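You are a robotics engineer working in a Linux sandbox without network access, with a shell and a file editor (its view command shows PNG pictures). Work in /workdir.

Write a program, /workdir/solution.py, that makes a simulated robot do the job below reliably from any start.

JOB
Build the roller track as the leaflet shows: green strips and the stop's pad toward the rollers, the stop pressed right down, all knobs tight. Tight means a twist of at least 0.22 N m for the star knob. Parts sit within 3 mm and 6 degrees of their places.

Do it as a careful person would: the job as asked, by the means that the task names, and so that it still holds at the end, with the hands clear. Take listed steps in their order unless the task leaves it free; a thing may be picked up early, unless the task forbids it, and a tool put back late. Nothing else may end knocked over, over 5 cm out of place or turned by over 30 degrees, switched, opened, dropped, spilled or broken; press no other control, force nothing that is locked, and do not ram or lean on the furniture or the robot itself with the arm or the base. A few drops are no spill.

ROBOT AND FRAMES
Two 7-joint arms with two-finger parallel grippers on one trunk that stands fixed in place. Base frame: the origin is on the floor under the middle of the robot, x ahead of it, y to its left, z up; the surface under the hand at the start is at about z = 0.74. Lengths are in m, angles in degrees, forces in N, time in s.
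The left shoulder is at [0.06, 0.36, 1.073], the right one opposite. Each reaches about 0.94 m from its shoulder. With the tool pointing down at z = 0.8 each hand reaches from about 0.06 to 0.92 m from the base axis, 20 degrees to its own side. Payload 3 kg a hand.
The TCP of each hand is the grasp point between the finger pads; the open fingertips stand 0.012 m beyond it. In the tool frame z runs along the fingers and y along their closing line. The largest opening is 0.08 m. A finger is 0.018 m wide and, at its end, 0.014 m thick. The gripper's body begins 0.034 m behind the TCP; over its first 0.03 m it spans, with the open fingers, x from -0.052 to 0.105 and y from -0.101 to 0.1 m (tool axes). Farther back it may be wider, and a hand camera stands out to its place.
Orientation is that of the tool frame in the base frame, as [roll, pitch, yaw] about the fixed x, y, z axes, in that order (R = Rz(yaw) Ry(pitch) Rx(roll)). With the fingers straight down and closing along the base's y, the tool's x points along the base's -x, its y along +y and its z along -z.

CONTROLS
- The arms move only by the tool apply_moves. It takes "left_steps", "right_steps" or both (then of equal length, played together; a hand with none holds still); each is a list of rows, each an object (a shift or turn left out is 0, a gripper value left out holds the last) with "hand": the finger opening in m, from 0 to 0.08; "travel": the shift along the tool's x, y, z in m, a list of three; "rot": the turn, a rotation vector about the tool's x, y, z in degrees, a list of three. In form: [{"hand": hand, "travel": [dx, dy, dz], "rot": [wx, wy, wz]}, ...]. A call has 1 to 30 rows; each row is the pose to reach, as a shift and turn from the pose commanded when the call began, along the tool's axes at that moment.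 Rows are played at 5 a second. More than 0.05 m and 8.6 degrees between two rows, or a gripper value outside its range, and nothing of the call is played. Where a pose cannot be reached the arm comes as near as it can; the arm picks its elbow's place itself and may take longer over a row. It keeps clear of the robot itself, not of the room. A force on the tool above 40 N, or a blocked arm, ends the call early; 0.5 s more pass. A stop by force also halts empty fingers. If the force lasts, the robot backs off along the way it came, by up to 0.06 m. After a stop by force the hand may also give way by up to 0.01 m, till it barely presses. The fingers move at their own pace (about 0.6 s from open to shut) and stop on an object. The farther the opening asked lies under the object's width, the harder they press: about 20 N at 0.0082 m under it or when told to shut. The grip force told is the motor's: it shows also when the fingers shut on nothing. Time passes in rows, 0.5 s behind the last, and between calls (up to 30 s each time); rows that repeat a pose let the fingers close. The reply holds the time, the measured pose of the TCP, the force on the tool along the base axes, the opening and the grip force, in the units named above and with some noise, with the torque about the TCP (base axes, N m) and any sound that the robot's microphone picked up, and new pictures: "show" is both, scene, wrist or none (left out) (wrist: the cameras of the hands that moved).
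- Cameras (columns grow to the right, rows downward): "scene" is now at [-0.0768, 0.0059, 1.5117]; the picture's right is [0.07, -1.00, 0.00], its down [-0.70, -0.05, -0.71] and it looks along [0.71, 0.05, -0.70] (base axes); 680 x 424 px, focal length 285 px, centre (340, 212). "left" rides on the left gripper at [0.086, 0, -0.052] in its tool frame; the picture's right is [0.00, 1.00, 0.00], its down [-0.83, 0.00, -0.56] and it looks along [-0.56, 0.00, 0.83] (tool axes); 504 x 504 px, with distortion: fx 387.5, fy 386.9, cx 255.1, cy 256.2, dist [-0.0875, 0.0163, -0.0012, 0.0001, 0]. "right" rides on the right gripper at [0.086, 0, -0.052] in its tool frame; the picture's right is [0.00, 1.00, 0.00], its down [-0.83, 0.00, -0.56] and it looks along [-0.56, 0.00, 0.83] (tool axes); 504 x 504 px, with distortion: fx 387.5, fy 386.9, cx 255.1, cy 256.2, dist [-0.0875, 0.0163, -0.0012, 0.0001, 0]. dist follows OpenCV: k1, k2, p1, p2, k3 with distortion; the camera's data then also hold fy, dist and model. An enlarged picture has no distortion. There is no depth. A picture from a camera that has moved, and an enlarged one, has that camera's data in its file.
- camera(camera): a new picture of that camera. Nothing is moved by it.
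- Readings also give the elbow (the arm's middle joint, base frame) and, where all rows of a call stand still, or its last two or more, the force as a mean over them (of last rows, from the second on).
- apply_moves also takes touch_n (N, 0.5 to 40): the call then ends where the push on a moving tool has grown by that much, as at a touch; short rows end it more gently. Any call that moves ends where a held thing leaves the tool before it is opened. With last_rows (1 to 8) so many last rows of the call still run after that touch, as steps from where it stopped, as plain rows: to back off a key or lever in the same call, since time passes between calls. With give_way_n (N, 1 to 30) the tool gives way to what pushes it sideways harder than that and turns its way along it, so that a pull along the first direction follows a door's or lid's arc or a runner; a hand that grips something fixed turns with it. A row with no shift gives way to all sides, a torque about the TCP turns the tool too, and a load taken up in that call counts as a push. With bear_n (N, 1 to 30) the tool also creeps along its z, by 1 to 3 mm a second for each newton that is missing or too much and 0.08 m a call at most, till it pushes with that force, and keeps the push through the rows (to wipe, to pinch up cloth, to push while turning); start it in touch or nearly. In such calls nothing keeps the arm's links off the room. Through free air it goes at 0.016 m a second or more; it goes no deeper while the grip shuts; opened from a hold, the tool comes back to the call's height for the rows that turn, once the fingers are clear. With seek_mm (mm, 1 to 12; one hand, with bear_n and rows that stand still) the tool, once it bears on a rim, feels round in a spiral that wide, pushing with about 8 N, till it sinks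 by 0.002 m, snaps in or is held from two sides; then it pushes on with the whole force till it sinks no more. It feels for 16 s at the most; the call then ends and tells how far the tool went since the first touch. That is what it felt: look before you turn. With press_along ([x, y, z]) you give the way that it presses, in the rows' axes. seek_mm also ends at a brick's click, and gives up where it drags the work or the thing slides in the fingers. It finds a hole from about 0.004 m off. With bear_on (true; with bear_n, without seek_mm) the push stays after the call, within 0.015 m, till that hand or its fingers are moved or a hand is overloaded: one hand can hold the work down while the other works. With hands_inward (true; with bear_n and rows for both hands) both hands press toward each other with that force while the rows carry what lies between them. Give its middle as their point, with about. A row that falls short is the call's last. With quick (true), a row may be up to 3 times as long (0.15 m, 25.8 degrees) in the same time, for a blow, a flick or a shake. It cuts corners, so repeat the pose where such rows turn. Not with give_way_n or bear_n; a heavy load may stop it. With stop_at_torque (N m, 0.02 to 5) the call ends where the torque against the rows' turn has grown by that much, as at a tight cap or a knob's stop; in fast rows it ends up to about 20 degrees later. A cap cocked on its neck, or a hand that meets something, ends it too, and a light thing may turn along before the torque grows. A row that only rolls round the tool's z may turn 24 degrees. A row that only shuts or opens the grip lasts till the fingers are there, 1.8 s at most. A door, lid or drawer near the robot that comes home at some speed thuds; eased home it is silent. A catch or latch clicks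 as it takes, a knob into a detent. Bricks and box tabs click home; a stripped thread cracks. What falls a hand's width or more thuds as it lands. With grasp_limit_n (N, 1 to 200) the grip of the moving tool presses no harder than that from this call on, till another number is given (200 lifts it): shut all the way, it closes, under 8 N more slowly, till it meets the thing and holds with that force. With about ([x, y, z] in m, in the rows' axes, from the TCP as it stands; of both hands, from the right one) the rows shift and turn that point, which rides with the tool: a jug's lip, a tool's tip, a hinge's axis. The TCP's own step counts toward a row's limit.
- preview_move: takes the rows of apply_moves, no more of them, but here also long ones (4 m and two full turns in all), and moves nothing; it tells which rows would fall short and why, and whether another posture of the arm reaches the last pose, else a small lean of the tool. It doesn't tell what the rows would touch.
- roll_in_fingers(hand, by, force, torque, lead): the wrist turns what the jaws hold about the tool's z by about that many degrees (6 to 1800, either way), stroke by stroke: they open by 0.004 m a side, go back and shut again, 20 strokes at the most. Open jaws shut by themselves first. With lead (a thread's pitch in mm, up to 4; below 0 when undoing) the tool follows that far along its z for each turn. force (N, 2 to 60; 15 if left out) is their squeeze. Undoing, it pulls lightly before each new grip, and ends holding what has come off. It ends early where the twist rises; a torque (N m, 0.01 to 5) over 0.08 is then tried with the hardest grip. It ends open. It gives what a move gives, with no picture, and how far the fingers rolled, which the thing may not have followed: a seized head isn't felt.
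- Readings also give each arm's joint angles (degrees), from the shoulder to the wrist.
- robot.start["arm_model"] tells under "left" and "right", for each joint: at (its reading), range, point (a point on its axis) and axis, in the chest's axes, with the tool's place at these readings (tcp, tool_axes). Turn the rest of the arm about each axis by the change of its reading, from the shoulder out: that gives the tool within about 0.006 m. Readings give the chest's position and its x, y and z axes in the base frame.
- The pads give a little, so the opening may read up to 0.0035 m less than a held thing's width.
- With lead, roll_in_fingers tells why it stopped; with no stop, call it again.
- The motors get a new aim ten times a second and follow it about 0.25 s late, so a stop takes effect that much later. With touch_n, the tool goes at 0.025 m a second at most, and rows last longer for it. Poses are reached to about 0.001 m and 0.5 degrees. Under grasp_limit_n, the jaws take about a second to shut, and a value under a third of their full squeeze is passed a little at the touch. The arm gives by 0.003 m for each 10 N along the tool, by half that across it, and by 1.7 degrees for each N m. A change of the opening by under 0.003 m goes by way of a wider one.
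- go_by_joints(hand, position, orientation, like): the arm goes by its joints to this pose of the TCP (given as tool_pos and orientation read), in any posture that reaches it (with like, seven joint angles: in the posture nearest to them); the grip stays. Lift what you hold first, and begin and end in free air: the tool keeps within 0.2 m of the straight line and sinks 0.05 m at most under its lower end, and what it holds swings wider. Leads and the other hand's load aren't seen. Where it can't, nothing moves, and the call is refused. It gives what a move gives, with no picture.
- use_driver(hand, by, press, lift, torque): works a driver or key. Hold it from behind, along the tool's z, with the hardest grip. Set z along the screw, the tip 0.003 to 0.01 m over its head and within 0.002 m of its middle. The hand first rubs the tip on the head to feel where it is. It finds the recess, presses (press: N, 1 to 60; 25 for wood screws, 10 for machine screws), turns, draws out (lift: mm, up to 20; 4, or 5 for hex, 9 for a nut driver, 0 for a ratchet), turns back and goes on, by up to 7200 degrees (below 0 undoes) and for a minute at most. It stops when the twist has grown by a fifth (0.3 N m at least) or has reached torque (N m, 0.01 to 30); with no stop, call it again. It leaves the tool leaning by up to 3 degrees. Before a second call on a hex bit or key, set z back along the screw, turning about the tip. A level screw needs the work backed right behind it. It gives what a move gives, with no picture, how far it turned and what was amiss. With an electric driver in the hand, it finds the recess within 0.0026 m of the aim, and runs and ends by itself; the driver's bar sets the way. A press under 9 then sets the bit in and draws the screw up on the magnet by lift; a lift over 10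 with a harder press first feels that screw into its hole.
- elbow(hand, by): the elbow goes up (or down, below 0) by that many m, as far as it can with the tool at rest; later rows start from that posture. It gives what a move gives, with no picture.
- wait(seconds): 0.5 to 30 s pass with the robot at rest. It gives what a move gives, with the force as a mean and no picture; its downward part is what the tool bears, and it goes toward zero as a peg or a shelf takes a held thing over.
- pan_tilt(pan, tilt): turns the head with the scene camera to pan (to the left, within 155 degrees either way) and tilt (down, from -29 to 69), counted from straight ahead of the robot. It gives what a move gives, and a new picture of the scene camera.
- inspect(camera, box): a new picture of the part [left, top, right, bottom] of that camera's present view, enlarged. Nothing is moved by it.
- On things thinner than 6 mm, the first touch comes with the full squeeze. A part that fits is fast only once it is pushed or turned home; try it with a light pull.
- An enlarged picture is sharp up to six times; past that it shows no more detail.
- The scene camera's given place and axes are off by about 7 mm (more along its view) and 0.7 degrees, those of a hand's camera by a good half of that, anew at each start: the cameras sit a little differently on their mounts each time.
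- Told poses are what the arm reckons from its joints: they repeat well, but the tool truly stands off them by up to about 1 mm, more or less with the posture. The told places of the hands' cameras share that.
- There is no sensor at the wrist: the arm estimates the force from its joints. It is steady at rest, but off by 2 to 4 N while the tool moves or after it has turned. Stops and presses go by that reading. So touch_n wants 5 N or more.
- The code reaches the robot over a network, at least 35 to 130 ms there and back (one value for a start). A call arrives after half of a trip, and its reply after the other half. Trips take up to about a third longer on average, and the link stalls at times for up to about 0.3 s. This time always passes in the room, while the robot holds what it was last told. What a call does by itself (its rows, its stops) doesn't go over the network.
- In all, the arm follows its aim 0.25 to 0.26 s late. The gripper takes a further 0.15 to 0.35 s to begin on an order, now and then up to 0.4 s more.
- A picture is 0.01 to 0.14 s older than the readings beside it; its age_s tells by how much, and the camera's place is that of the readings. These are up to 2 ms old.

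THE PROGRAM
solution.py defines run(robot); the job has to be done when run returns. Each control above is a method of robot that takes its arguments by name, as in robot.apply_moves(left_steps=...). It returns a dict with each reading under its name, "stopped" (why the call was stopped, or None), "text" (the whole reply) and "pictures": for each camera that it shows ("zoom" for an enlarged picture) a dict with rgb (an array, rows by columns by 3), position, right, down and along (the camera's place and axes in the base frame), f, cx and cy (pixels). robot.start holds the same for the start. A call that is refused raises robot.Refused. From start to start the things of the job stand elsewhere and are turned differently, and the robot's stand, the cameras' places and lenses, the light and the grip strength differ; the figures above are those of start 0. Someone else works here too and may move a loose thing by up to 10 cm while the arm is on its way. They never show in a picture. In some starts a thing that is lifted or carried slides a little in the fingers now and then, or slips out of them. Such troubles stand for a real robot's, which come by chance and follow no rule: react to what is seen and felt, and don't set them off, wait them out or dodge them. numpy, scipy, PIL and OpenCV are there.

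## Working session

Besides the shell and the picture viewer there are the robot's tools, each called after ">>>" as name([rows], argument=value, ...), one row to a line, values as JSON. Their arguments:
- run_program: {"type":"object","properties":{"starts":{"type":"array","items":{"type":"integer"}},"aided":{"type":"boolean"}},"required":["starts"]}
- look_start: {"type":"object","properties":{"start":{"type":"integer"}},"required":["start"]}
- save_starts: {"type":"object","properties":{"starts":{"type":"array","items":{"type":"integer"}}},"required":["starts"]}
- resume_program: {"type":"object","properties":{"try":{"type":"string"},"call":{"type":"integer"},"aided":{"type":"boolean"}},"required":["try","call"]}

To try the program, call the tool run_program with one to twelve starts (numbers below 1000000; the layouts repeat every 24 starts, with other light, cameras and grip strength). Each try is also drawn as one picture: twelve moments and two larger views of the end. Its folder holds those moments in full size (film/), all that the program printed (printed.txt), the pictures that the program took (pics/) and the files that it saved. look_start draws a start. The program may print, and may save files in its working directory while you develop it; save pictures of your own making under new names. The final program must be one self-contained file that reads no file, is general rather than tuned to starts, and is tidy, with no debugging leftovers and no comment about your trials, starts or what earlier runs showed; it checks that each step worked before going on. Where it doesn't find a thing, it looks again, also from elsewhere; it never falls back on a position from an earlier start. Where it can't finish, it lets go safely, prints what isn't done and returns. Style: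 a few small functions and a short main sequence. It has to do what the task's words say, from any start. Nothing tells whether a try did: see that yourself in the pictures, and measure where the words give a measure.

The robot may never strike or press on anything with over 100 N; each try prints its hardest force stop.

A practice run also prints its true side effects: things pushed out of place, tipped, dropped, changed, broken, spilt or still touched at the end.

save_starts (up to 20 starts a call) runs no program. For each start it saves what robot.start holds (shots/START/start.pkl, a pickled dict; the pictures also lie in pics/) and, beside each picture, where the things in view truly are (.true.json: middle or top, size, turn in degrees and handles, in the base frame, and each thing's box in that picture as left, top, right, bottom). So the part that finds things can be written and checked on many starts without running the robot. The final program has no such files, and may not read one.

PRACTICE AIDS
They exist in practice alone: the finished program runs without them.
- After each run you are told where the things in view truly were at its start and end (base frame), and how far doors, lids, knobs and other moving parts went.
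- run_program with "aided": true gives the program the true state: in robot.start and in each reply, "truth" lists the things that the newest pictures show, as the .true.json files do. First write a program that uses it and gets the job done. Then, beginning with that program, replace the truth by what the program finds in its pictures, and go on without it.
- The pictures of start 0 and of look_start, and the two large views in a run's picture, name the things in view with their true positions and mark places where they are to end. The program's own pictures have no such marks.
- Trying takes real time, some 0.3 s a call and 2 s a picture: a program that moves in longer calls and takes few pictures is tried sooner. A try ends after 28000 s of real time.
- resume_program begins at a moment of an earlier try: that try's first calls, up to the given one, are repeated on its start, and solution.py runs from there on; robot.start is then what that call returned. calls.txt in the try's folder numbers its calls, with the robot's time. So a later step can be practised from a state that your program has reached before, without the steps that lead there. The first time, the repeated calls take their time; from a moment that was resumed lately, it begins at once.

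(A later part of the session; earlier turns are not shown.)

>>> run_program(starts=[120,121,122,123,124,125,126,127,128,129,130,131])

```text
start 120: the program ran to its end; ended at 1764 s after 891 calls; force stops 0; side effects: none; picture: runs/046_start120/film.png
truly, at the start (base frame, m): steel roller middle [0.714, 0.352, 0.76], turned -75.0 degrees; steel roller middle [0.743, 0.24, 0.76], turned -75.0 degrees; steel roller middle [0.813, -0.246, 0.76], turned -86.0 degrees; steel roller middle [0.817, -0.303, 0.76], turned -86.0 degrees; brake roller middle [0.729, 0.296, 0.76], turned -75.0 degrees; steel roller middle [0.82, -0.361, 0.76], turned -86.0 degrees; guide rail middle [0.554, 0.192, 0.75], turned -85.0 degrees; guide rail middle [0.606, -0.182, 0.75], turned -92.0 degrees; star knob middle [0.702, -0.509, 0.751], turned -118.0 degrees; star knob middle [0.66, -0.434, 0.751], turned -118.0 degrees; star knob middle [0.783, -0.434, 0.751], turned -103.0 degrees; star knob middle [0.9, -0.448, 0.751], turned -125.0 degrees; end stop middle [0.724, 0.467, 0.766], turned -83.0 degrees; roller cradle middle [0.817, -0.303, 0.749], turned -86.0 degrees; roller cradle middle [0.729, 0.296, 0.749], turned -75.0 degrees
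truly, at the end (base frame, m): steel roller middle [0.828, 0.096, 0.78], turned -90.0 degrees; steel roller middle [0.828, 0.152, 0.78], turned -90.0 degrees; steel roller middle [0.827, 0.04, 0.78], turned -90.0 degrees; steel roller middle [0.827, -0.016, 0.78], turned -90.0 degrees; brake roller middle [0.826, -0.072, 0.78], turned -90.0 degrees; steel roller middle [0.827, -0.128, 0.78], turned -90.0 degrees; guide rail middle [0.903, 0.011, 0.8], turned 90.0 degrees; guide rail middle [0.751, 0.012, 0.8], turned -90.0 degrees; star knob middle [0.748, -0.1, 0.821], turned -3.0 degrees; star knob middle [0.906, 0.124, 0.821], turned 177.0 degrees; star knob middle [0.748, 0.124, 0.821], turned -91.0 degrees; star knob middle [0.906, -0.1, 0.821], turned -91.0 degrees; end stop middle [0.827, -0.174, 0.802], turned -90.0 degrees; roller cradle middle [0.729, 0.295, 0.749], turned -75.0 degrees; roller cradle middle [0.817, -0.303, 0.749], turned -86.0 degrees
pass_stop: stopped in row 8 (left hand): the held thing left the tool; the commanded pose is now the measured one
start_knob: the knob's thread hasn't taken
The roller track is built.

start 121: the program ran to its end; ended at 1741 s after 884 calls; force stops 1, the hardest at 40 N; side effects: none; picture: runs/046_start121/film.png
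truly, at the start (base frame, m): steel roller middle [0.78, 0.354, 0.76], turned -95.0 degrees; steel roller middle [0.769, 0.238, 0.76], turned -95.0 degrees; steel roller middle [0.836, -0.239, 0.76], turned -98.0 degrees; steel roller middle [0.828, -0.297, 0.76], turned -98.0 degrees; brake roller middle [0.775, 0.296, 0.76], turned -95.0 degrees; steel roller middle [0.82, -0.354, 0.76], turned -98.0 degrees; guide rail middle [0.624, 0.258, 0.75], turned -84.0 degrees; guide rail middle [0.63, -0.208, 0.75], turned -98.0 degrees; star knob middle [0.586, -0.445, 0.751], turned -94.0 degrees; star knob middle [0.702, -0.36, 0.751], turned -100.0 degrees; star knob middle [0.697, -0.45, 0.751], turned -97.0 degrees; star knob middle [0.904, -0.47, 0.751], turned -72.0 degrees; end stop middle [0.817, 0.467, 0.766], turned -121.0 degrees; roller cradle middle [0.775, 0.296, 0.749], turned -95.0 degrees; roller cradle middle [0.828, -0.297, 0.749], turned -98.0 degrees
truly, at the end (base frame, m): steel roller middle [0.827, 0.096, 0.78], turned -90.0 degrees; steel roller middle [0.827, 0.152, 0.78], turned -90.0 degrees; steel roller middle [0.827, -0.129, 0.78], turned -90.0 degrees; steel roller middle [0.828, -0.016, 0.78], turned -90.0 degrees; brake roller middle [0.827, -0.072, 0.78], turned -90.0 degrees; steel roller middle [0.826, 0.04, 0.78], turned -90.0 degrees; guide rail middle [0.903, 0.011, 0.8], turned 90.0 degrees; guide rail middle [0.75, 0.012, 0.8], turned -90.0 degrees; star knob middle [0.906, 0.124, 0.821], turned 168.0 degrees; star knob middle [0.748, -0.1, 0.821], turned -9.0 degrees; star knob middle [0.748, 0.124, 0.821], turned -100.0 degrees; star knob middle [0.906, -0.1, 0.821], turned -101.0 degrees; end stop middle [0.827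, -0.174, 0.802], turned -90.0 degrees; roller cradle middle [0.774, 0.296, 0.749], turned -95.0 degrees; roller cradle middle [0.828, -0.297, 0.749], turned -97.0 degrees
tighten_knob: stopped in row 12 (left hand): the force on the tool passed its limit at 40 N (the readings are from after the stop); the commanded pose is now the measured one
The roller track is built.

start 122: the program ran to its end; ended at 1762 s after 923 calls; force stops 1, the hardest at 40 N; side effects: none; picture: runs/046_start122/film.png
truly, at the start (base frame, m): steel roller middle [0.728, 0.368, 0.76], turned -95.0 degrees; steel roller middle [0.718, 0.253, 0.76], turned -95.0 degrees; steel roller middle [0.723, -0.257, 0.76], turned -96.0 degrees; steel roller middle [0.716, -0.315, 0.76], turned -96.0 degrees; brake roller middle [0.723, 0.31, 0.76], turned -95.0 degrees; steel roller middle [0.71, -0.372, 0.76], turned -96.0 degrees; guide rail middle [0.574, 0.295, 0.75], turned -92.0 degrees; guide rail middle [0.552, -0.247, 0.75], turned -85.0 degrees; star knob middle [0.68, -0.506, 0.751], turned -100.0 degrees; star knob middle [0.716, -0.44, 0.751], turned -103.0 degrees; star knob middle [0.847, -0.33, 0.751], turned -60.0 degrees; star knob middle [0.91, -0.398, 0.751], turned -118.0 degrees; end stop middle [0.854, 0.484, 0.766], turned -105.0 degrees; roller cradle middle [0.716, -0.315, 0.749], turned -96.0 degrees; roller cradle middle [0.723, 0.31, 0.749], turned -95.0 degrees
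truly, at the end (base frame, m): steel roller middle [0.827, 0.096, 0.78], turned -90.0 degrees; steel roller middle [0.827, 0.151, 0.78], turned -90.0 degrees; steel roller middle [0.827, -0.128, 0.78], turned -90.0 degrees; steel roller middle [0.827, -0.017, 0.78], turned -90.0 degrees; brake roller middle [0.827, -0.073, 0.78], turned -90.0 degrees; steel roller middle [0.826, 0.04, 0.78], turned -90.0 degrees; guide rail middle [0.904, 0.012, 0.8], turned 90.0 degrees; guide rail middle [0.751, 0.012, 0.8], turned -90.0 degrees; star knob middle [0.906, 0.124, 0.821], turned 179.0 degrees; star knob middle [0.748, -0.1, 0.821], turned -2.0 degrees; star knob middle [0.748, 0.124, 0.821], turned -37.0 degrees; star knob middle [0.906, -0.1, 0.821], turned -85.0 degrees; end stop middle [0.827, -0.174, 0.802], turned -90.0 degrees; roller cradle middle [0.716, -0.315, 0.749], turned -96.0 degrees; roller cradle middle [0.723, 0.311, 0.749], turned -95.0 degrees
start_knob: the knob's thread hasn't taken
start_knob: stopped in row 5 (right hand): the force on the tool passed its limit at 40 N (the readings are from after the stop); the commanded pose is now the measured one
The roller track is built.

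start 123: the program ran to its end; ended at 1714 s after 879 calls; force stops 0; side effects: none; picture: runs/046_start123/film.png
truly, at the start (base frame, m): steel roller middle [0.845, 0.357, 0.76], turned -116.0 degrees; steel roller middle [0.794, 0.252, 0.76], turned -116.0 degrees; steel roller middle [0.712, -0.254, 0.76], turned -90.0 degrees; steel roller middle [0.713, -0.312, 0.76], turned -90.0 degrees; brake roller middle [0.819, 0.304, 0.76], turned -116.0 degrees; steel roller middle [0.713, -0.37, 0.76], turned -90.0 degrees; guide rail middle [0.588, 0.271, 0.75], turned -101.0 degrees; guide rail middle [0.577, -0.242, 0.75], turned -96.0 degrees; star knob middle [0.624, -0.45, 0.751], turned -106.0 degrees; star knob middle [0.725, -0.5, 0.751], turned -80.0 degrees; star knob middle [0.851, -0.335, 0.751], turned -51.0 degrees; star knob middle [0.853, -0.483, 0.751], turned -106.0 degrees; end stop middle [0.754, 0.457, 0.766], turned -66.0 degrees; roller cradle middle [0.713, -0.312, 0.749], turned -90.0 degrees; roller cradle middle [0.819, 0.304, 0.749], turned -116.0 degrees
truly, at the end (base frame, m): steel roller middle [0.827, 0.096, 0.78], turned -90.0 degrees; steel roller middle [0.827, 0.152, 0.78], turned -90.0 degrees; steel roller middle [0.827, -0.128, 0.78], turned -90.0 degrees; steel roller middle [0.826, -0.017, 0.78], turned -90.0 degrees; brake roller middle [0.827, -0.072, 0.78], turned -90.0 degrees; steel roller middle [0.826, 0.04, 0.78], turned -90.0 degrees; guide rail middle [0.903, 0.011, 0.8], turned 90.0 degrees; guide rail middle [0.75, 0.012, 0.8], turned -90.0 degrees; star knob middle [0.906, 0.124, 0.821], turned -177.0 degrees; star knob middle [0.748, -0.1, 0.821], turned 59.0 degrees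; star knob middle [0.748, 0.124, 0.821], turned -29.0 degrees; star knob middle [0.906, -0.1, 0.821], turned -84.0 degrees; end stop middle [0.827, -0.174, 0.802], turned -90.0 degrees; roller cradle middle [0.713, -0.311, 0.749], turned -90.0 degrees; roller cradle middle [0.819, 0.304, 0.749], turned -116.0 degrees
fit_far_rail: stopped in row 7 (left hand): the held thing left the tool; the commanded pose is now the measured one
The roller track is built.

start 124: the program ran to its end; ended at 1740 s after 850 calls; force stops 0; side effects: none; picture: runs/046_start124/film.png
truly, at the start (base frame, m): steel roller middle [0.798, 0.369, 0.76], turned -102.0 degrees; steel roller middle [0.774, 0.256, 0.76], turned -102.0 degrees; steel roller middle [0.779, -0.262, 0.76], turned -93.0 degrees; steel roller middle [0.776, -0.319, 0.76], turned -93.0 degrees; brake roller middle [0.786, 0.313, 0.76], turned -102.0 degrees; steel roller middle [0.773, -0.377, 0.76], turned -93.0 degrees; guide rail middle [0.597, 0.291, 0.75], turned -68.0 degrees; guide rail middle [0.589, -0.263, 0.75], turned -88.0 degrees; star knob middle [0.649, -0.412, 0.751], turned -76.0 degrees; star knob middle [0.708, -0.493, 0.751], turned -94.0 degrees; star knob middle [0.798, -0.498, 0.751], turned -90.0 degrees; star knob middle [0.893, -0.374, 0.751], turned -108.0 degrees; end stop middle [0.826, 0.45, 0.766], turned -85.0 degrees; roller cradle middle [0.786, 0.313, 0.749], turned -102.0 degrees; roller cradle middle [0.776, -0.319, 0.749], turned -93.0 degrees
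truly, at the end (base frame, m): steel roller middle [0.829, 0.152, 0.78], turned -90.0 degrees; steel roller middle [0.827, 0.096, 0.78], turned -90.0 degrees; steel roller middle [0.827, -0.128, 0.78], turned -90.0 degrees; steel roller middle [0.828, -0.016, 0.78], turned -90.0 degrees; brake roller middle [0.826, -0.072, 0.78], turned -90.0 degrees; steel roller middle [0.827, 0.04, 0.78], turned -90.0 degrees; guide rail middle [0.903, 0.012, 0.8], turned 90.0 degrees; guide rail middle [0.751, 0.012, 0.8], turned -90.0 degrees; star knob middle [0.906, 0.124, 0.821], turned -129.0 degrees; star knob middle [0.748, -0.1, 0.821], turned -11.0 degrees; star knob middle [0.748, 0.124, 0.821], turned -96.0 degrees; star knob middle [0.906, -0.1, 0.821], turned -98.0 degrees; end stop middle [0.827, -0.174, 0.802], turned -90.0 degrees; roller cradle middle [0.776, -0.32, 0.749], turned -93.0 degrees; roller cradle middle [0.786, 0.311, 0.749], turned -102.0 degrees
The roller track is built.

start 125: the program ran to its end; ended at 1918 s after 916 calls; force stops 0; side effects: none; picture: runs/046_start125/film.png
truly, at the start (base frame, m): steel roller middle [0.755, 0.372, 0.76], turned -83.0 degrees; steel roller middle [0.77, 0.257, 0.76], turned -83.0 degrees; steel roller middle [0.767, -0.247, 0.76], turned -98.0 degrees; steel roller middle [0.759, -0.305, 0.76], turned -98.0 degrees; brake roller middle [0.762, 0.314, 0.76], turned -83.0 degrees; steel roller middle [0.751, -0.362, 0.76], turned -98.0 degrees; guide rail middle [0.573, 0.247, 0.75], turned -94.0 degrees; guide rail middle [0.586, -0.297, 0.75], turned -79.0 degrees; star knob middle [0.737, -0.516, 0.751], turned -82.0 degrees; star knob middle [0.714, -0.438, 0.751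], turned -92.0 degrees; star knob middle [0.793, -0.451, 0.751], turned -78.0 degrees; star knob middle [0.878, -0.442, 0.751], turned -64.0 degrees; end stop middle [0.748, 0.455, 0.766], turned -98.0 degrees; roller cradle middle [0.762, 0.314, 0.749], turned -83.0 degrees; roller cradle middle [0.759, -0.305, 0.749], turned -98.0 degrees
truly, at the end (base frame, m): steel roller middle [0.827, 0.096, 0.78], turned -90.0 degrees; steel roller middle [0.827, 0.152, 0.78], turned -90.0 degrees; steel roller middle [0.827, -0.128, 0.78], turned -90.0 degrees; steel roller middle [0.827, -0.016, 0.78], turned -90.0 degrees; brake roller middle [0.828, -0.072, 0.78], turned -90.0 degrees; steel roller middle [0.828, 0.04, 0.78], turned -90.0 degrees; guide rail middle [0.903, 0.012, 0.8], turned 90.0 degrees; guide rail middle [0.751, 0.012, 0.8], turned -90.0 degrees; star knob middle [0.748, -0.1, 0.821], turned 48.0 degrees; star knob middle [0.906, 0.124, 0.821], turned 172.0 degrees; star knob middle [0.748, 0.124, 0.821], turned -94.0 degrees; star knob middle [0.906, -0.1, 0.821], turned -40.0 degrees; end stop middle [0.827, -0.174, 0.802], turned -90.0 degrees; roller cradle middle [0.759, -0.305, 0.749], turned -98.0 degrees; roller cradle middle [0.762, 0.318, 0.749], turned -83.0 degrees
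pass_stop: the stop isn't seen where it should be
fit_stop: the stop doesn't go into its place
The roller track is built.

start 126: the program ran to its end; ended at 1950 s after 970 calls; force stops 0; side effects: none; picture: runs/046_start126/film.png
truly, at the start (base frame, m): steel roller middle [0.783, 0.378, 0.76], turned -88.0 degrees; steel roller middle [0.786, 0.262, 0.76], turned -88.0 degrees; steel roller middle [0.774, -0.25, 0.76], turned -106.0 degrees; steel roller middle [0.759, -0.306, 0.76], turned -106.0 degrees; brake roller middle [0.785, 0.32, 0.76], turned -88.0 degrees; steel roller middle [0.743, -0.361, 0.76], turned -106.0 degrees; guide rail middle [0.615, 0.156, 0.75], turned -82.0 degrees; guide rail middle [0.585, -0.186, 0.75], turned -89.0 degrees; star knob middle [0.599, -0.451, 0.751], turned -87.0 degrees; star knob middle [0.654, -0.476, 0.751], turned -121.0 degrees; star knob middle [0.784, -0.466, 0.751], turned -107.0 degrees; star knob middle [0.889, -0.418, 0.751], turned -112.0 degrees; end stop middle [0.79, 0.469, 0.766], turned -56.0 degrees; roller cradle middle [0.785, 0.32, 0.749], turned -88.0 degrees; roller cradle middle [0.759, -0.306, 0.749], turned -106.0 degrees
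truly, at the end (base frame, m): steel roller middle [0.827, 0.096, 0.78], turned -90.0 degrees; steel roller middle [0.827, 0.152, 0.78], turned -90.0 degrees; steel roller middle [0.827, -0.129, 0.78], turned -90.0 degrees; steel roller middle [0.827, -0.016, 0.78], turned -90.0 degrees; brake roller middle [0.827, -0.072, 0.78], turned -90.0 degrees; steel roller middle [0.826, 0.04, 0.78], turned -90.0 degrees; guide rail middle [0.903, 0.012, 0.8], turned 90.0 degrees; guide rail middle [0.75, 0.012, 0.8], turned -90.0 degrees; star knob middle [0.748, -0.1, 0.821], turned -57.0 degrees; star knob middle [0.906, 0.124, 0.821], turned -170.0 degrees; star knob middle [0.748, 0.124, 0.821], turned 100.0 degrees; star knob middle [0.906, -0.1, 0.821], turned -82.0 degrees; end stop middle [0.827, -0.174, 0.802], turned -90.0 degrees; roller cradle middle [0.757, -0.309, 0.749], turned -105.0 degrees; roller cradle middle [0.785, 0.322, 0.749], turned -89.0 degrees
fit_roller: stopped in row 7 (right hand): the held thing left the tool; the commanded pose is now the measured one
fit_far_rail: the rail isn't seen where it should be
start_knob: stopped in row 12 (right hand): the held thing left the tool; the commanded pose is now the measured one
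start_knob: the knob's thread hasn't taken
start_knob: stopped in row 8 (right hand): the held thing left the tool; the commanded pose is now the measured one
The roller track is built.

start 127: the program ran to its end; ended at 2385 s after 1036 calls; force stops 0; side effects: none; picture: runs/046_start127/film.png
truly, at the start (base frame, m): steel roller middle [0.826, 0.338, 0.76], turned -92.0 degrees; steel roller middle [0.823, 0.222, 0.76], turned -92.0 degrees; steel roller middle [0.82, -0.257, 0.76], turned -74.0 degrees; steel roller middle [0.836, -0.313, 0.76], turned -74.0 degrees; brake roller middle [0.824, 0.28, 0.76], turned -92.0 degrees; steel roller middle [0.852, -0.368, 0.76], turned -74.0 degrees; guide rail middle [0.598, 0.239, 0.75], turned -105.0 degrees; guide rail middle [0.592, -0.341, 0.75], turned -98.0 degrees; star knob middle [0.67, -0.422, 0.751], turned -91.0 degrees; star knob middle [0.829, -0.506, 0.751], turned -114.0 degrees; star knob middle [0.788, -0.449, 0.751], turned -96.0 degrees; star knob middle [0.727, -0.465, 0.751], turned -113.0 degrees; end stop middle [0.721, 0.465, 0.766], turned -129.0 degrees; roller cradle middle [0.836, -0.313, 0.749], turned -74.0 degrees; roller cradle middle [0.824, 0.28, 0.749], turned -92.0 degrees
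truly, at the end (base frame, m): steel roller middle [0.827, 0.096, 0.78], turned -90.0 degrees; steel roller middle [0.826, 0.152, 0.78], turned -90.0 degrees; steel roller middle [0.828, -0.016, 0.78], turned -90.0 degrees; steel roller middle [0.826, -0.128, 0.78], turned 90.0 degrees; brake roller middle [0.828, -0.072, 0.78], turned -90.0 degrees; steel roller middle [0.828, 0.04, 0.78], turned -90.0 degrees; guide rail middle [0.903, 0.012, 0.8], turned 90.0 degrees; guide rail middle [0.75, 0.012, 0.8], turned -90.0 degrees; star knob middle [0.906, 0.124, 0.821], turned 176.0 degrees; star knob middle [0.748, 0.124, 0.821], turned -93.0 degrees; star knob middle [0.748, -0.1, 0.821], turned -11.0 degrees; star knob middle [0.906, -0.1, 0.821], turned 32.0 degrees; end stop middle [0.827, -0.174, 0.802], turned -90.0 degrees; roller cradle middle [0.836, -0.355, 0.749], turned -81.0 degrees; roller cradle middle [0.824, 0.28, 0.749], turned -92.0 degrees
fit_roller: stopped in row 13 (right hand): the held thing left the tool; the commanded pose is now the measured one
fit_roller: the fingers don't get round the steel roller
fit_roller: the fingers don't get round the steel roller
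pass_knob: the knob has slipped out
start_knob: stopped in row 28 (right hand): the held thing left the tool; the commanded pose is now the measured one
start_knob: the knob has slipped out
The roller track is built.

start 128: the program ran to its end; ended at 991 s after 458 calls; force stops 1, the hardest at 40 N; side effects: none; picture: runs/046_start128/film.png
truly, at the start (base frame, m): steel roller middle [0.752, 0.363, 0.76], turned -93.0 degrees; steel roller middle [0.745, 0.247, 0.76], turned -93.0 degrees; steel roller middle [0.736, -0.248, 0.76], turned -91.0 degrees; steel roller middle [0.735, -0.306, 0.76], turned -91.0 degrees; brake roller middle [0.748, 0.305, 0.76], turned -93.0 degrees; steel roller middle [0.734, -0.364, 0.76], turned -91.0 degrees; guide rail middle [0.633, 0.183, 0.75], turned -91.0 degrees; guide rail middle [0.59, -0.202, 0.75], turned -90.0 degrees; star knob middle [0.563, -0.431, 0.751], turned -99.0 degrees; star knob middle [0.686, -0.457, 0.751], turned -107.0 degrees; star knob middle [0.766, -0.488, 0.751], turned -112.0 degrees; star knob middle [0.864, -0.33, 0.751], turned -103.0 degrees; end stop middle [0.657, 0.447, 0.766], turned -79.0 degrees; roller cradle middle [0.748, 0.305, 0.749], turned -93.0 degrees; roller cradle middle [0.735, -0.306, 0.749], turned -91.0 degrees
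truly, at the end (base frame, m): steel roller middle [0.827, 0.096, 0.78], turned -90.0 degrees; steel roller middle [0.828, 0.152, 0.78], turned -90.0 degrees; steel roller middle [0.828, -0.128, 0.78], turned -90.0 degrees; steel roller middle [0.828, -0.016, 0.78], turned -90.0 degrees; brake roller middle [0.828, -0.072, 0.78], turned -90.0 degrees; steel roller middle [0.827, 0.04, 0.78], turned -90.0 degrees; guide rail middle [0.885, 0.009, 0.805], turned 89.0 degrees; guide rail middle [0.59, -0.202, 0.75], turned -90.0 degrees; star knob middle [0.563, -0.431, 0.751], turned -99.0 degrees; star knob middle [0.686, -0.457, 0.751], turned -107.0 degrees; star knob middle [0.766, -0.488, 0.751], turned -112.0 degrees; star knob middle [0.864, -0.33, 0.751], turned -103.0 degrees; end stop middle [0.827, -0.174, 0.803], turned -90.0 degrees; roller cradle middle [0.735, -0.307, 0.749], turned -91.0 degrees; roller cradle middle [0.748, 0.307, 0.749], turned -93.0 degrees
fit_far_rail: the rail isn't seen where it should be
fit_far_rail: the rail isn't seen where it should be
fit_far_rail: a pose is out of reach
fit_far_rail: stopped in row 1 (right hand): the force on the tool passed its limit at 40 N (the readings are from after the stop); the commanded pose is now the measured one
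fit_far_rail: the fingers don't get to the rail's ends
fit_far_rail: the fingers don't get to the rail's ends
fit_far_rail: the fingers don't get to the rail's ends
fit_far_rail: the fingers don't get to the rail's ends
fit_far_rail: the fingers don't get to the rail's ends
fit_far_rail: the fingers don't get to the rail's ends
Not done: fit_far_rail, fit_near_rail, pass_knob, start_knob, tighten_knob

start 129: the program ran to its end; ended at 1737 s after 874 calls; force stops 0; side effects: none; picture: runs/046_start129/film.png
truly, at the start (base frame, m): steel roller middle [0.8, 0.353, 0.76], turned -104.0 degrees; steel roller middle [0.772, 0.241, 0.76], turned -104.0 degrees; steel roller middle [0.721, -0.242, 0.76], turned -92.0 degrees; steel roller middle [0.719, -0.3, 0.76], turned -92.0 degrees; brake roller middle [0.786, 0.297, 0.76], turned -104.0 degrees; steel roller middle [0.717, -0.358, 0.76], turned -92.0 degrees; guide rail middle [0.63, 0.306, 0.75], turned -90.0 degrees; guide rail middle [0.576, -0.251, 0.75], turned -95.0 degrees; star knob middle [0.638, -0.446, 0.751], turned -64.0 degrees; star knob middle [0.842, -0.35, 0.751], turned -72.0 degrees; star knob middle [0.778, -0.474, 0.751], turned -71.0 degrees; star knob middle [0.886, -0.451, 0.751], turned -96.0 degrees; end stop middle [0.754, 0.464, 0.766], turned -86.0 degrees; roller cradle middle [0.719, -0.3, 0.749], turned -92.0 degrees; roller cradle middle [0.786, 0.297, 0.749], turned -104.0 degrees
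truly, at the end (base frame, m): steel roller middle [0.827, 0.151, 0.78], turned -90.0 degrees; steel roller middle [0.827, 0.096, 0.78], turned -90.0 degrees; steel roller middle [0.827, -0.128, 0.78], turned -90.0 degrees; steel roller middle [0.827, -0.016, 0.78], turned -90.0 degrees; brake roller middle [0.828, -0.072, 0.78], turned -90.0 degrees; steel roller middle [0.827, 0.04, 0.78], turned -90.0 degrees; guide rail middle [0.903, 0.012, 0.8], turned 90.0 degrees; guide rail middle [0.751, 0.012, 0.8], turned -90.0 degrees; star knob middle [0.906, 0.124, 0.821], turned -120.0 degrees; star knob middle [0.748, 0.124, 0.821], turned -84.0 degrees; star knob middle [0.748, -0.1, 0.821], turned 67.0 degrees; star knob middle [0.906, -0.1, 0.821], turned -82.0 degrees; end stop middle [0.827, -0.174, 0.802], turned -90.0 degrees; roller cradle middle [0.719, -0.3, 0.749], turned -92.0 degrees; roller cradle middle [0.787, 0.299, 0.749], turned -104.0 degrees
fit_near_rail: the fingers don't get round the rail
The roller track is built.

start 130: the program ran to its end; ended at 1916 s after 913 calls; force stops 0; side effects: none; picture: runs/046_start130/film.png
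truly, at the start (base frame, m): steel roller middle [0.736, 0.354, 0.76], turned -88.0 degrees; steel roller middle [0.74, 0.238, 0.76], turned -88.0 degrees; steel roller middle [0.791, -0.268, 0.76], turned -78.0 degrees; steel roller middle [0.803, -0.324, 0.76], turned -78.0 degrees; brake roller middle [0.738, 0.296, 0.76], turned -88.0 degrees; steel roller middle [0.815, -0.381, 0.76], turned -78.0 degrees; guide rail middle [0.622, 0.186, 0.75], turned -90.0 degrees; guide rail middle [0.596, -0.178, 0.75], turned -100.0 degrees; star knob middle [0.571, -0.393, 0.751], turned -99.0 degrees; star knob middle [0.712, -0.472, 0.751], turned -59.0 degrees; star knob middle [0.784, -0.495, 0.751], turned -112.0 degrees; star knob middle [0.867, -0.484, 0.751], turned -55.0 degrees; end stop middle [0.673, 0.433, 0.766], turned -96.0 degrees; roller cradle middle [0.738, 0.296, 0.749], turned -88.0 degrees; roller cradle middle [0.803, -0.324, 0.749], turned -78.0 degrees
truly, at the end (base frame, m): steel roller middle [0.826, 0.096, 0.78], turned -90.0 degrees; steel roller middle [0.828, 0.152, 0.78], turned -90.0 degrees; steel roller middle [0.827, 0.04, 0.78], turned -90.0 degrees; steel roller middle [0.827, -0.016, 0.78], turned -90.0 degrees; brake roller middle [0.828, -0.072, 0.78], turned -90.0 degrees; steel roller middle [0.827, -0.128, 0.78], turned -90.0 degrees; guide rail middle [0.903, 0.012, 0.8], turned 90.0 degrees; guide rail middle [0.751, 0.012, 0.8], turned -90.0 degrees; star knob middle [0.906, 0.124, 0.821], turned -175.0 degrees; star knob middle [0.748, -0.1, 0.821], turned 61.0 degrees; star knob middle [0.748, 0.124, 0.821], turned -97.0 degrees; star knob middle [0.906, -0.1, 0.821], turned -26.0 degrees; end stop middle [0.827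, -0.174, 0.802], turned -90.0 degrees; roller cradle middle [0.738, 0.298, 0.749], turned -88.0 degrees; roller cradle middle [0.803, -0.324, 0.749], turned -78.0 degrees
pass_stop: the fingers don't get round the stop
fit_near_rail: stopped in row 19 (right hand): the held thing left the tool; the commanded pose is now the measured one
start_knob: the knob's thread hasn't taken
The roller track is built.

start 131: the program ran to its end; ended at 1842 s after 934 calls; force stops 0; side effects: none; picture: runs/046_start131/film.png
truly, at the start (base frame, m): steel roller middle [0.758, 0.348, 0.76], turned -68.0 degrees; steel roller middle [0.801, 0.24, 0.76], turned -68.0 degrees; steel roller middle [0.837, -0.237, 0.76], turned -93.0 degrees; steel roller middle [0.833, -0.295, 0.76], turned -93.0 degrees; brake roller middle [0.779, 0.294, 0.76], turned -68.0 degrees; steel roller middle [0.83, -0.353, 0.76], turned -93.0 degrees; guide rail middle [0.563, 0.192, 0.75], turned -90.0 degrees; guide rail middle [0.583, -0.236, 0.75], turned -105.0 degrees; star knob middle [0.66, -0.431, 0.751], turned -88.0 degrees; star knob middle [0.687, -0.338, 0.751], turned -127.0 degrees; star knob middle [0.722, -0.47, 0.751], turned -116.0 degrees; star knob middle [0.797, -0.433, 0.751], turned -66.0 degrees; end stop middle [0.848, 0.473, 0.766], turned -65.0 degrees; roller cradle middle [0.833, -0.295, 0.749], turned -93.0 degrees; roller cradle middle [0.779, 0.294, 0.749], turned -68.0 degrees
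truly, at the end (base frame, m): steel roller middle [0.827, 0.096, 0.78], turned -90.0 degrees; steel roller middle [0.828, 0.152, 0.78], turned -90.0 degrees; steel roller middle [0.828, -0.128, 0.78], turned -90.0 degrees; steel roller middle [0.827, -0.016, 0.78], turned -90.0 degrees; brake roller middle [0.826, -0.072, 0.78], turned -90.0 degrees; steel roller middle [0.826, 0.04, 0.78], turned -90.0 degrees; guide rail middle [0.903, 0.012, 0.8], turned 90.0 degrees; guide rail middle [0.751, 0.013, 0.8], turned -90.0 degrees; star knob middle [0.906, 0.124, 0.821], turned -134.0 degrees; star knob middle [0.748, -0.1, 0.821], turned -12.0 degrees; star knob middle [0.748, 0.124, 0.821], turned -96.0 degrees; star knob middle [0.906, -0.1, 0.821], turned -48.0 degrees; end stop middle [0.827, -0.174, 0.802], turned -90.0 degrees; roller cradle middle [0.779, 0.296, 0.749], turned -68.0 degrees; roller cradle middle [0.834, -0.295, 0.749], turned -93.0 degrees
fit_far_rail: the rail isn't seen where it should be
fit_near_rail: stopped in row 9 (right hand): the held thing left the tool; the commanded pose is now the measured one
start_knob: the knob's thread hasn't taken
start_knob: the knob's thread hasn't taken
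The roller track is built.
```

```bash
cd /workdir; for s in 121 122 123 126 128 131; do echo == $s; grep TROUBLE runs/046_start$s/log.txt | cut -c1-110; done; for s in 120 121 122 123 124 125 126 127 128 129 130 131; do echo == $s; awk '/^STEP 11 /,/^STEP 12 /' runs/046_start$s/log.txt | grep -E '^  #' | awk '{print}' | python3 -c "
import sys,re
L=[l for l in sys.stdin]
prev=None
out=[]
for a,b in zip(L,L[1:]):
    if a.split()[0]==b.split()[0]:
        f=lambda l:[float(x) for x in re.findall(r'\[(.*?)\]',l)[0].split()]+[float(x) for x in re.findall(r'\[(.*?)\]',l)[1].split()]
        A,B=f(a),f(b); out.append((a.split()[0],A,B))
on=False;n=0
for c,A,B in out:
    if not on and A[4]>7 and B[4]<-7: on=True;n=0
    if on and n<3: print(c,A,B)
    n+=1
    if on and A[4]<5: on=False
"; done
```

```text
== 121
TROUBLE 677 stopped in row 12 (left hand): the force on the tool passed its limit at 40 N (the readings are fr
== 122
TROUBLE 499 the knob's thread hasn't taken
TROUBLE 717 stopped in row 5 (right hand): the force on the tool passed its limit at 40 N (the readings are fr
== 123
TROUBLE 189 stopped in row 7 (left hand): the held thing left the tool; the commanded pose is now the measured
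== 126
TROUBLE 134 stopped in row 7 (right hand): the held thing left the tool; the commanded pose is now the measure
TROUBLE 208 the rail isn't seen where it should be
TROUBLE 519 stopped in row 12 (right hand): the held thing left the tool; the commanded pose is now the measur
TROUBLE 646 the knob's thread hasn't taken
TROUBLE 657 stopped in row 8 (right hand): the held thing left the tool; the commanded pose is now the measure
== 128
TROUBLE 229 the rail isn't seen where it should be
TROUBLE 280 the rail isn't seen where it should be
TROUBLE 291 a pose is out of reach
TROUBLE 314 stopped in row 1 (right hand): the force on the tool passed its limit at 40 N (the readings are fr
TROUBLE 335 the fingers don't get to the rail's ends
TROUBLE 358 the fingers don't get to the rail's ends
TROUBLE 381 the fingers don't get to the rail's ends
TROUBLE 404 the fingers don't get to the rail's ends
TROUBLE 427 the fingers don't get to the rail's ends
TROUBLE 450 the fingers don't get to the rail's ends
== 131
TROUBLE 195 the rail isn't seen where it should be
TROUBLE 268 stopped in row 9 (right hand): the held thing left the tool; the commanded pose is now the measure
TROUBLE 618 the knob's thread hasn't taken
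TROUBLE 636 the knob's thread hasn't taken
== 120
#227 [-23.8, 174.5, 84.6, 1.9, 16.7, -0.9] [-48.3, -65.6, 84.0, -3.5, -15.5, 2.1]
#228 [35.5, 141.1, 117.3, 0.1, 17.1, -1.3] [28.0, -99.7, 116.4, -1.0, -14.1, -1.6]
#229 [69.4, 121.6, 117.9, -0.1, 16.5, -1.6] [71.8, -119.5, 116.0, -1.1, -15.3, -1.6]
== 121
#210 [-24.3, 174.8, 84.3, 2.6, 14.3, 1.0] [-47.4, -65.0, 84.1, -3.3, -14.8, 2.7]
#211 [34.5, 140.4, 117.3, 1.5, 16.0, 0.1] [28.2, -100.6, 116.3, -1.5, -12.9, -0.8]
#212 [68.6, 120.3, 117.4, 0.8, 17.2, -0.1] [72.1, -120.3, 116.0, -0.4, -13.6, -1.4]
== 122
#212 [-24.1, 177.3, 83.6, 1.7, 16.2, -1.2] [-48.7, -61.4, 83.7, -2.7, -15.4, 0.8]
#213 [32.7, 142.6, 117.0, -0.8, 15.7, -0.5] [25.2, -97.4, 116.0, 1.2, -15.3, -2.3]
#214 [68.5, 119.9, 116.4, -1.0, 15.7, -0.7] [72.0, -119.9, 115.9, -0.6, -17.3, -0.8]
== 123
#226 [-25.1, 175.6, 84.2, 2.4, 16.7, -0.8] [-48.1, -64.4, 83.8, 0.8, -14.2, -2.1]
#227 [34.7, 141.0, 117.9, -0.2, 20.1, -1.0] [28.4, -99.5, 116.5, -1.0, -15.5, -4.6]
#228 [68.4, 120.3, 117.2, -0.6, 19.6, -1.2] [71.9, -120.0, 116.6, -1.7, -14.0, -4.1]
== 124
#206 [-25.7, 177.2, 84.4, 0.6, 15.2, -1.6] [-48.5, -62.6, 83.9, -0.2, -15.6, 1.5]
#207 [32.5, 141.8, 117.3, -1.1, 14.1, -2.4] [25.5, -98.4, 115.8, 0.8, -15.0, -1.2]
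#208 [68.3, 119.8, 116.2, -1.4, 14.5, -0.6] [71.3, -120.3, 114.9, 0.9, -15.8, -0.3]
== 125
#257 [-24.2, 177.9, 84.4, 2.5, 15.0, -0.9] [-48.3, -59.4, 83.5, -2.2, -13.3, 1.0]
#258 [32.4, 142.0, 117.1, 0.3, 15.2, 1.3] [24.9, -96.5, 116.0, 0.1, -13.5, -1.4]
#259 [67.7, 119.9, 116.3, 0.5, 14.0, -0.3] [70.7, -118.8, 115.8, -2.4, -14.6, -1.9]
== 126
#249 [-25.9, 177.7, 84.4, 2.3, 16.1, -1.7] [-47.7, -60.5, 83.8, -3.1, -15.7, 3.0]
#250 [32.4, 142.8, 117.1, 1.1, 17.0, -0.7] [25.8, -96.4, 115.1, 0.7, -15.6, -1.2]
#251 [68.2, 120.3, 117.0, 0.6, 16.5, -2.4] [72.0, -119.5, 115.3, -0.3, -17.1, -0.4]
== 127
#303 [-25.2, 176.0, 84.1, 2.0, 13.7, -0.7] [-48.1, -62.9, 84.3, -3.1, -15.4, 1.9]
#304 [33.8, 140.5, 116.4, 1.2, 14.5, -0.9] [28.3, -99.5, 115.2, -0.7, -15.0, -2.1]
#305 [68.6, 120.0, 116.9, -0.5, 15.1, -1.5] [71.8, -119.5, 115.4, 0.6, -16.4, -1.6]
== 128
#252 [-42.9, 130.0, 84.4, 0.2, 13.3, -0.3] [-49.5, -108.8, 86.8, -6.8, -10.9, 11.5]
#253 [35.1, 121.5, 117.2, 0.3, 12.2, -1.8] [33.6, -117.2, 110.0, 0.6, -12.7, -2.3]
#254 [69.1, 119.4, 121.4, -0.5, 17.3, 4.0] [69.8, -119.8, 114.1, -3.9, -13.9, 3.9]
== 129
#214 [-24.4, 177.4, 84.0, 0.8, 14.7, -0.5] [-48.1, -61.0, 84.0, -2.4, -16.4, 0.8]
#215 [32.9, 142.1, 117.5, -1.5, 13.8, -1.7] [25.3, -97.5, 115.6, -2.3, -17.3, -1.1]
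#216 [67.9, 120.1, 117.3, -0.5, 16.4, -0.7] [71.5, -119.0, 115.9, -0.9, -16.2, -2.7]
== 130
#226 [-24.8, 178.4, 84.4, 0.4, 14.4, -0.7] [-48.9, -59.4, 83.7, -3.1, -13.2, 2.4]
#227 [33.1, 142.9, 117.2, -0.7, 14.4, -1.2] [25.6, -96.1, 116.1, -0.1, -14.0, -2.0]
#228 [68.5, 120.4, 116.5, -1.4, 15.5, -0.9] [71.4, -118.9, 115.4, -0.9, -15.3, -1.5]
== 131
#234 [-26.3, 175.4, 84.2, 2.1, 15.9, -1.8] [-48.6, -64.5, 83.6, -3.6, -15.6, 0.6]
#235 [33.3, 140.5, 117.1, 1.9, 16.7, -0.7] [28.1, -99.9, 115.1, -2.2, -15.8, -0.7]
#236 [68.5, 120.5, 117.3, -0.6, 17.8, -2.4] [71.8, -120.3, 116.0, -0.6, -16.0, -1.5]
```

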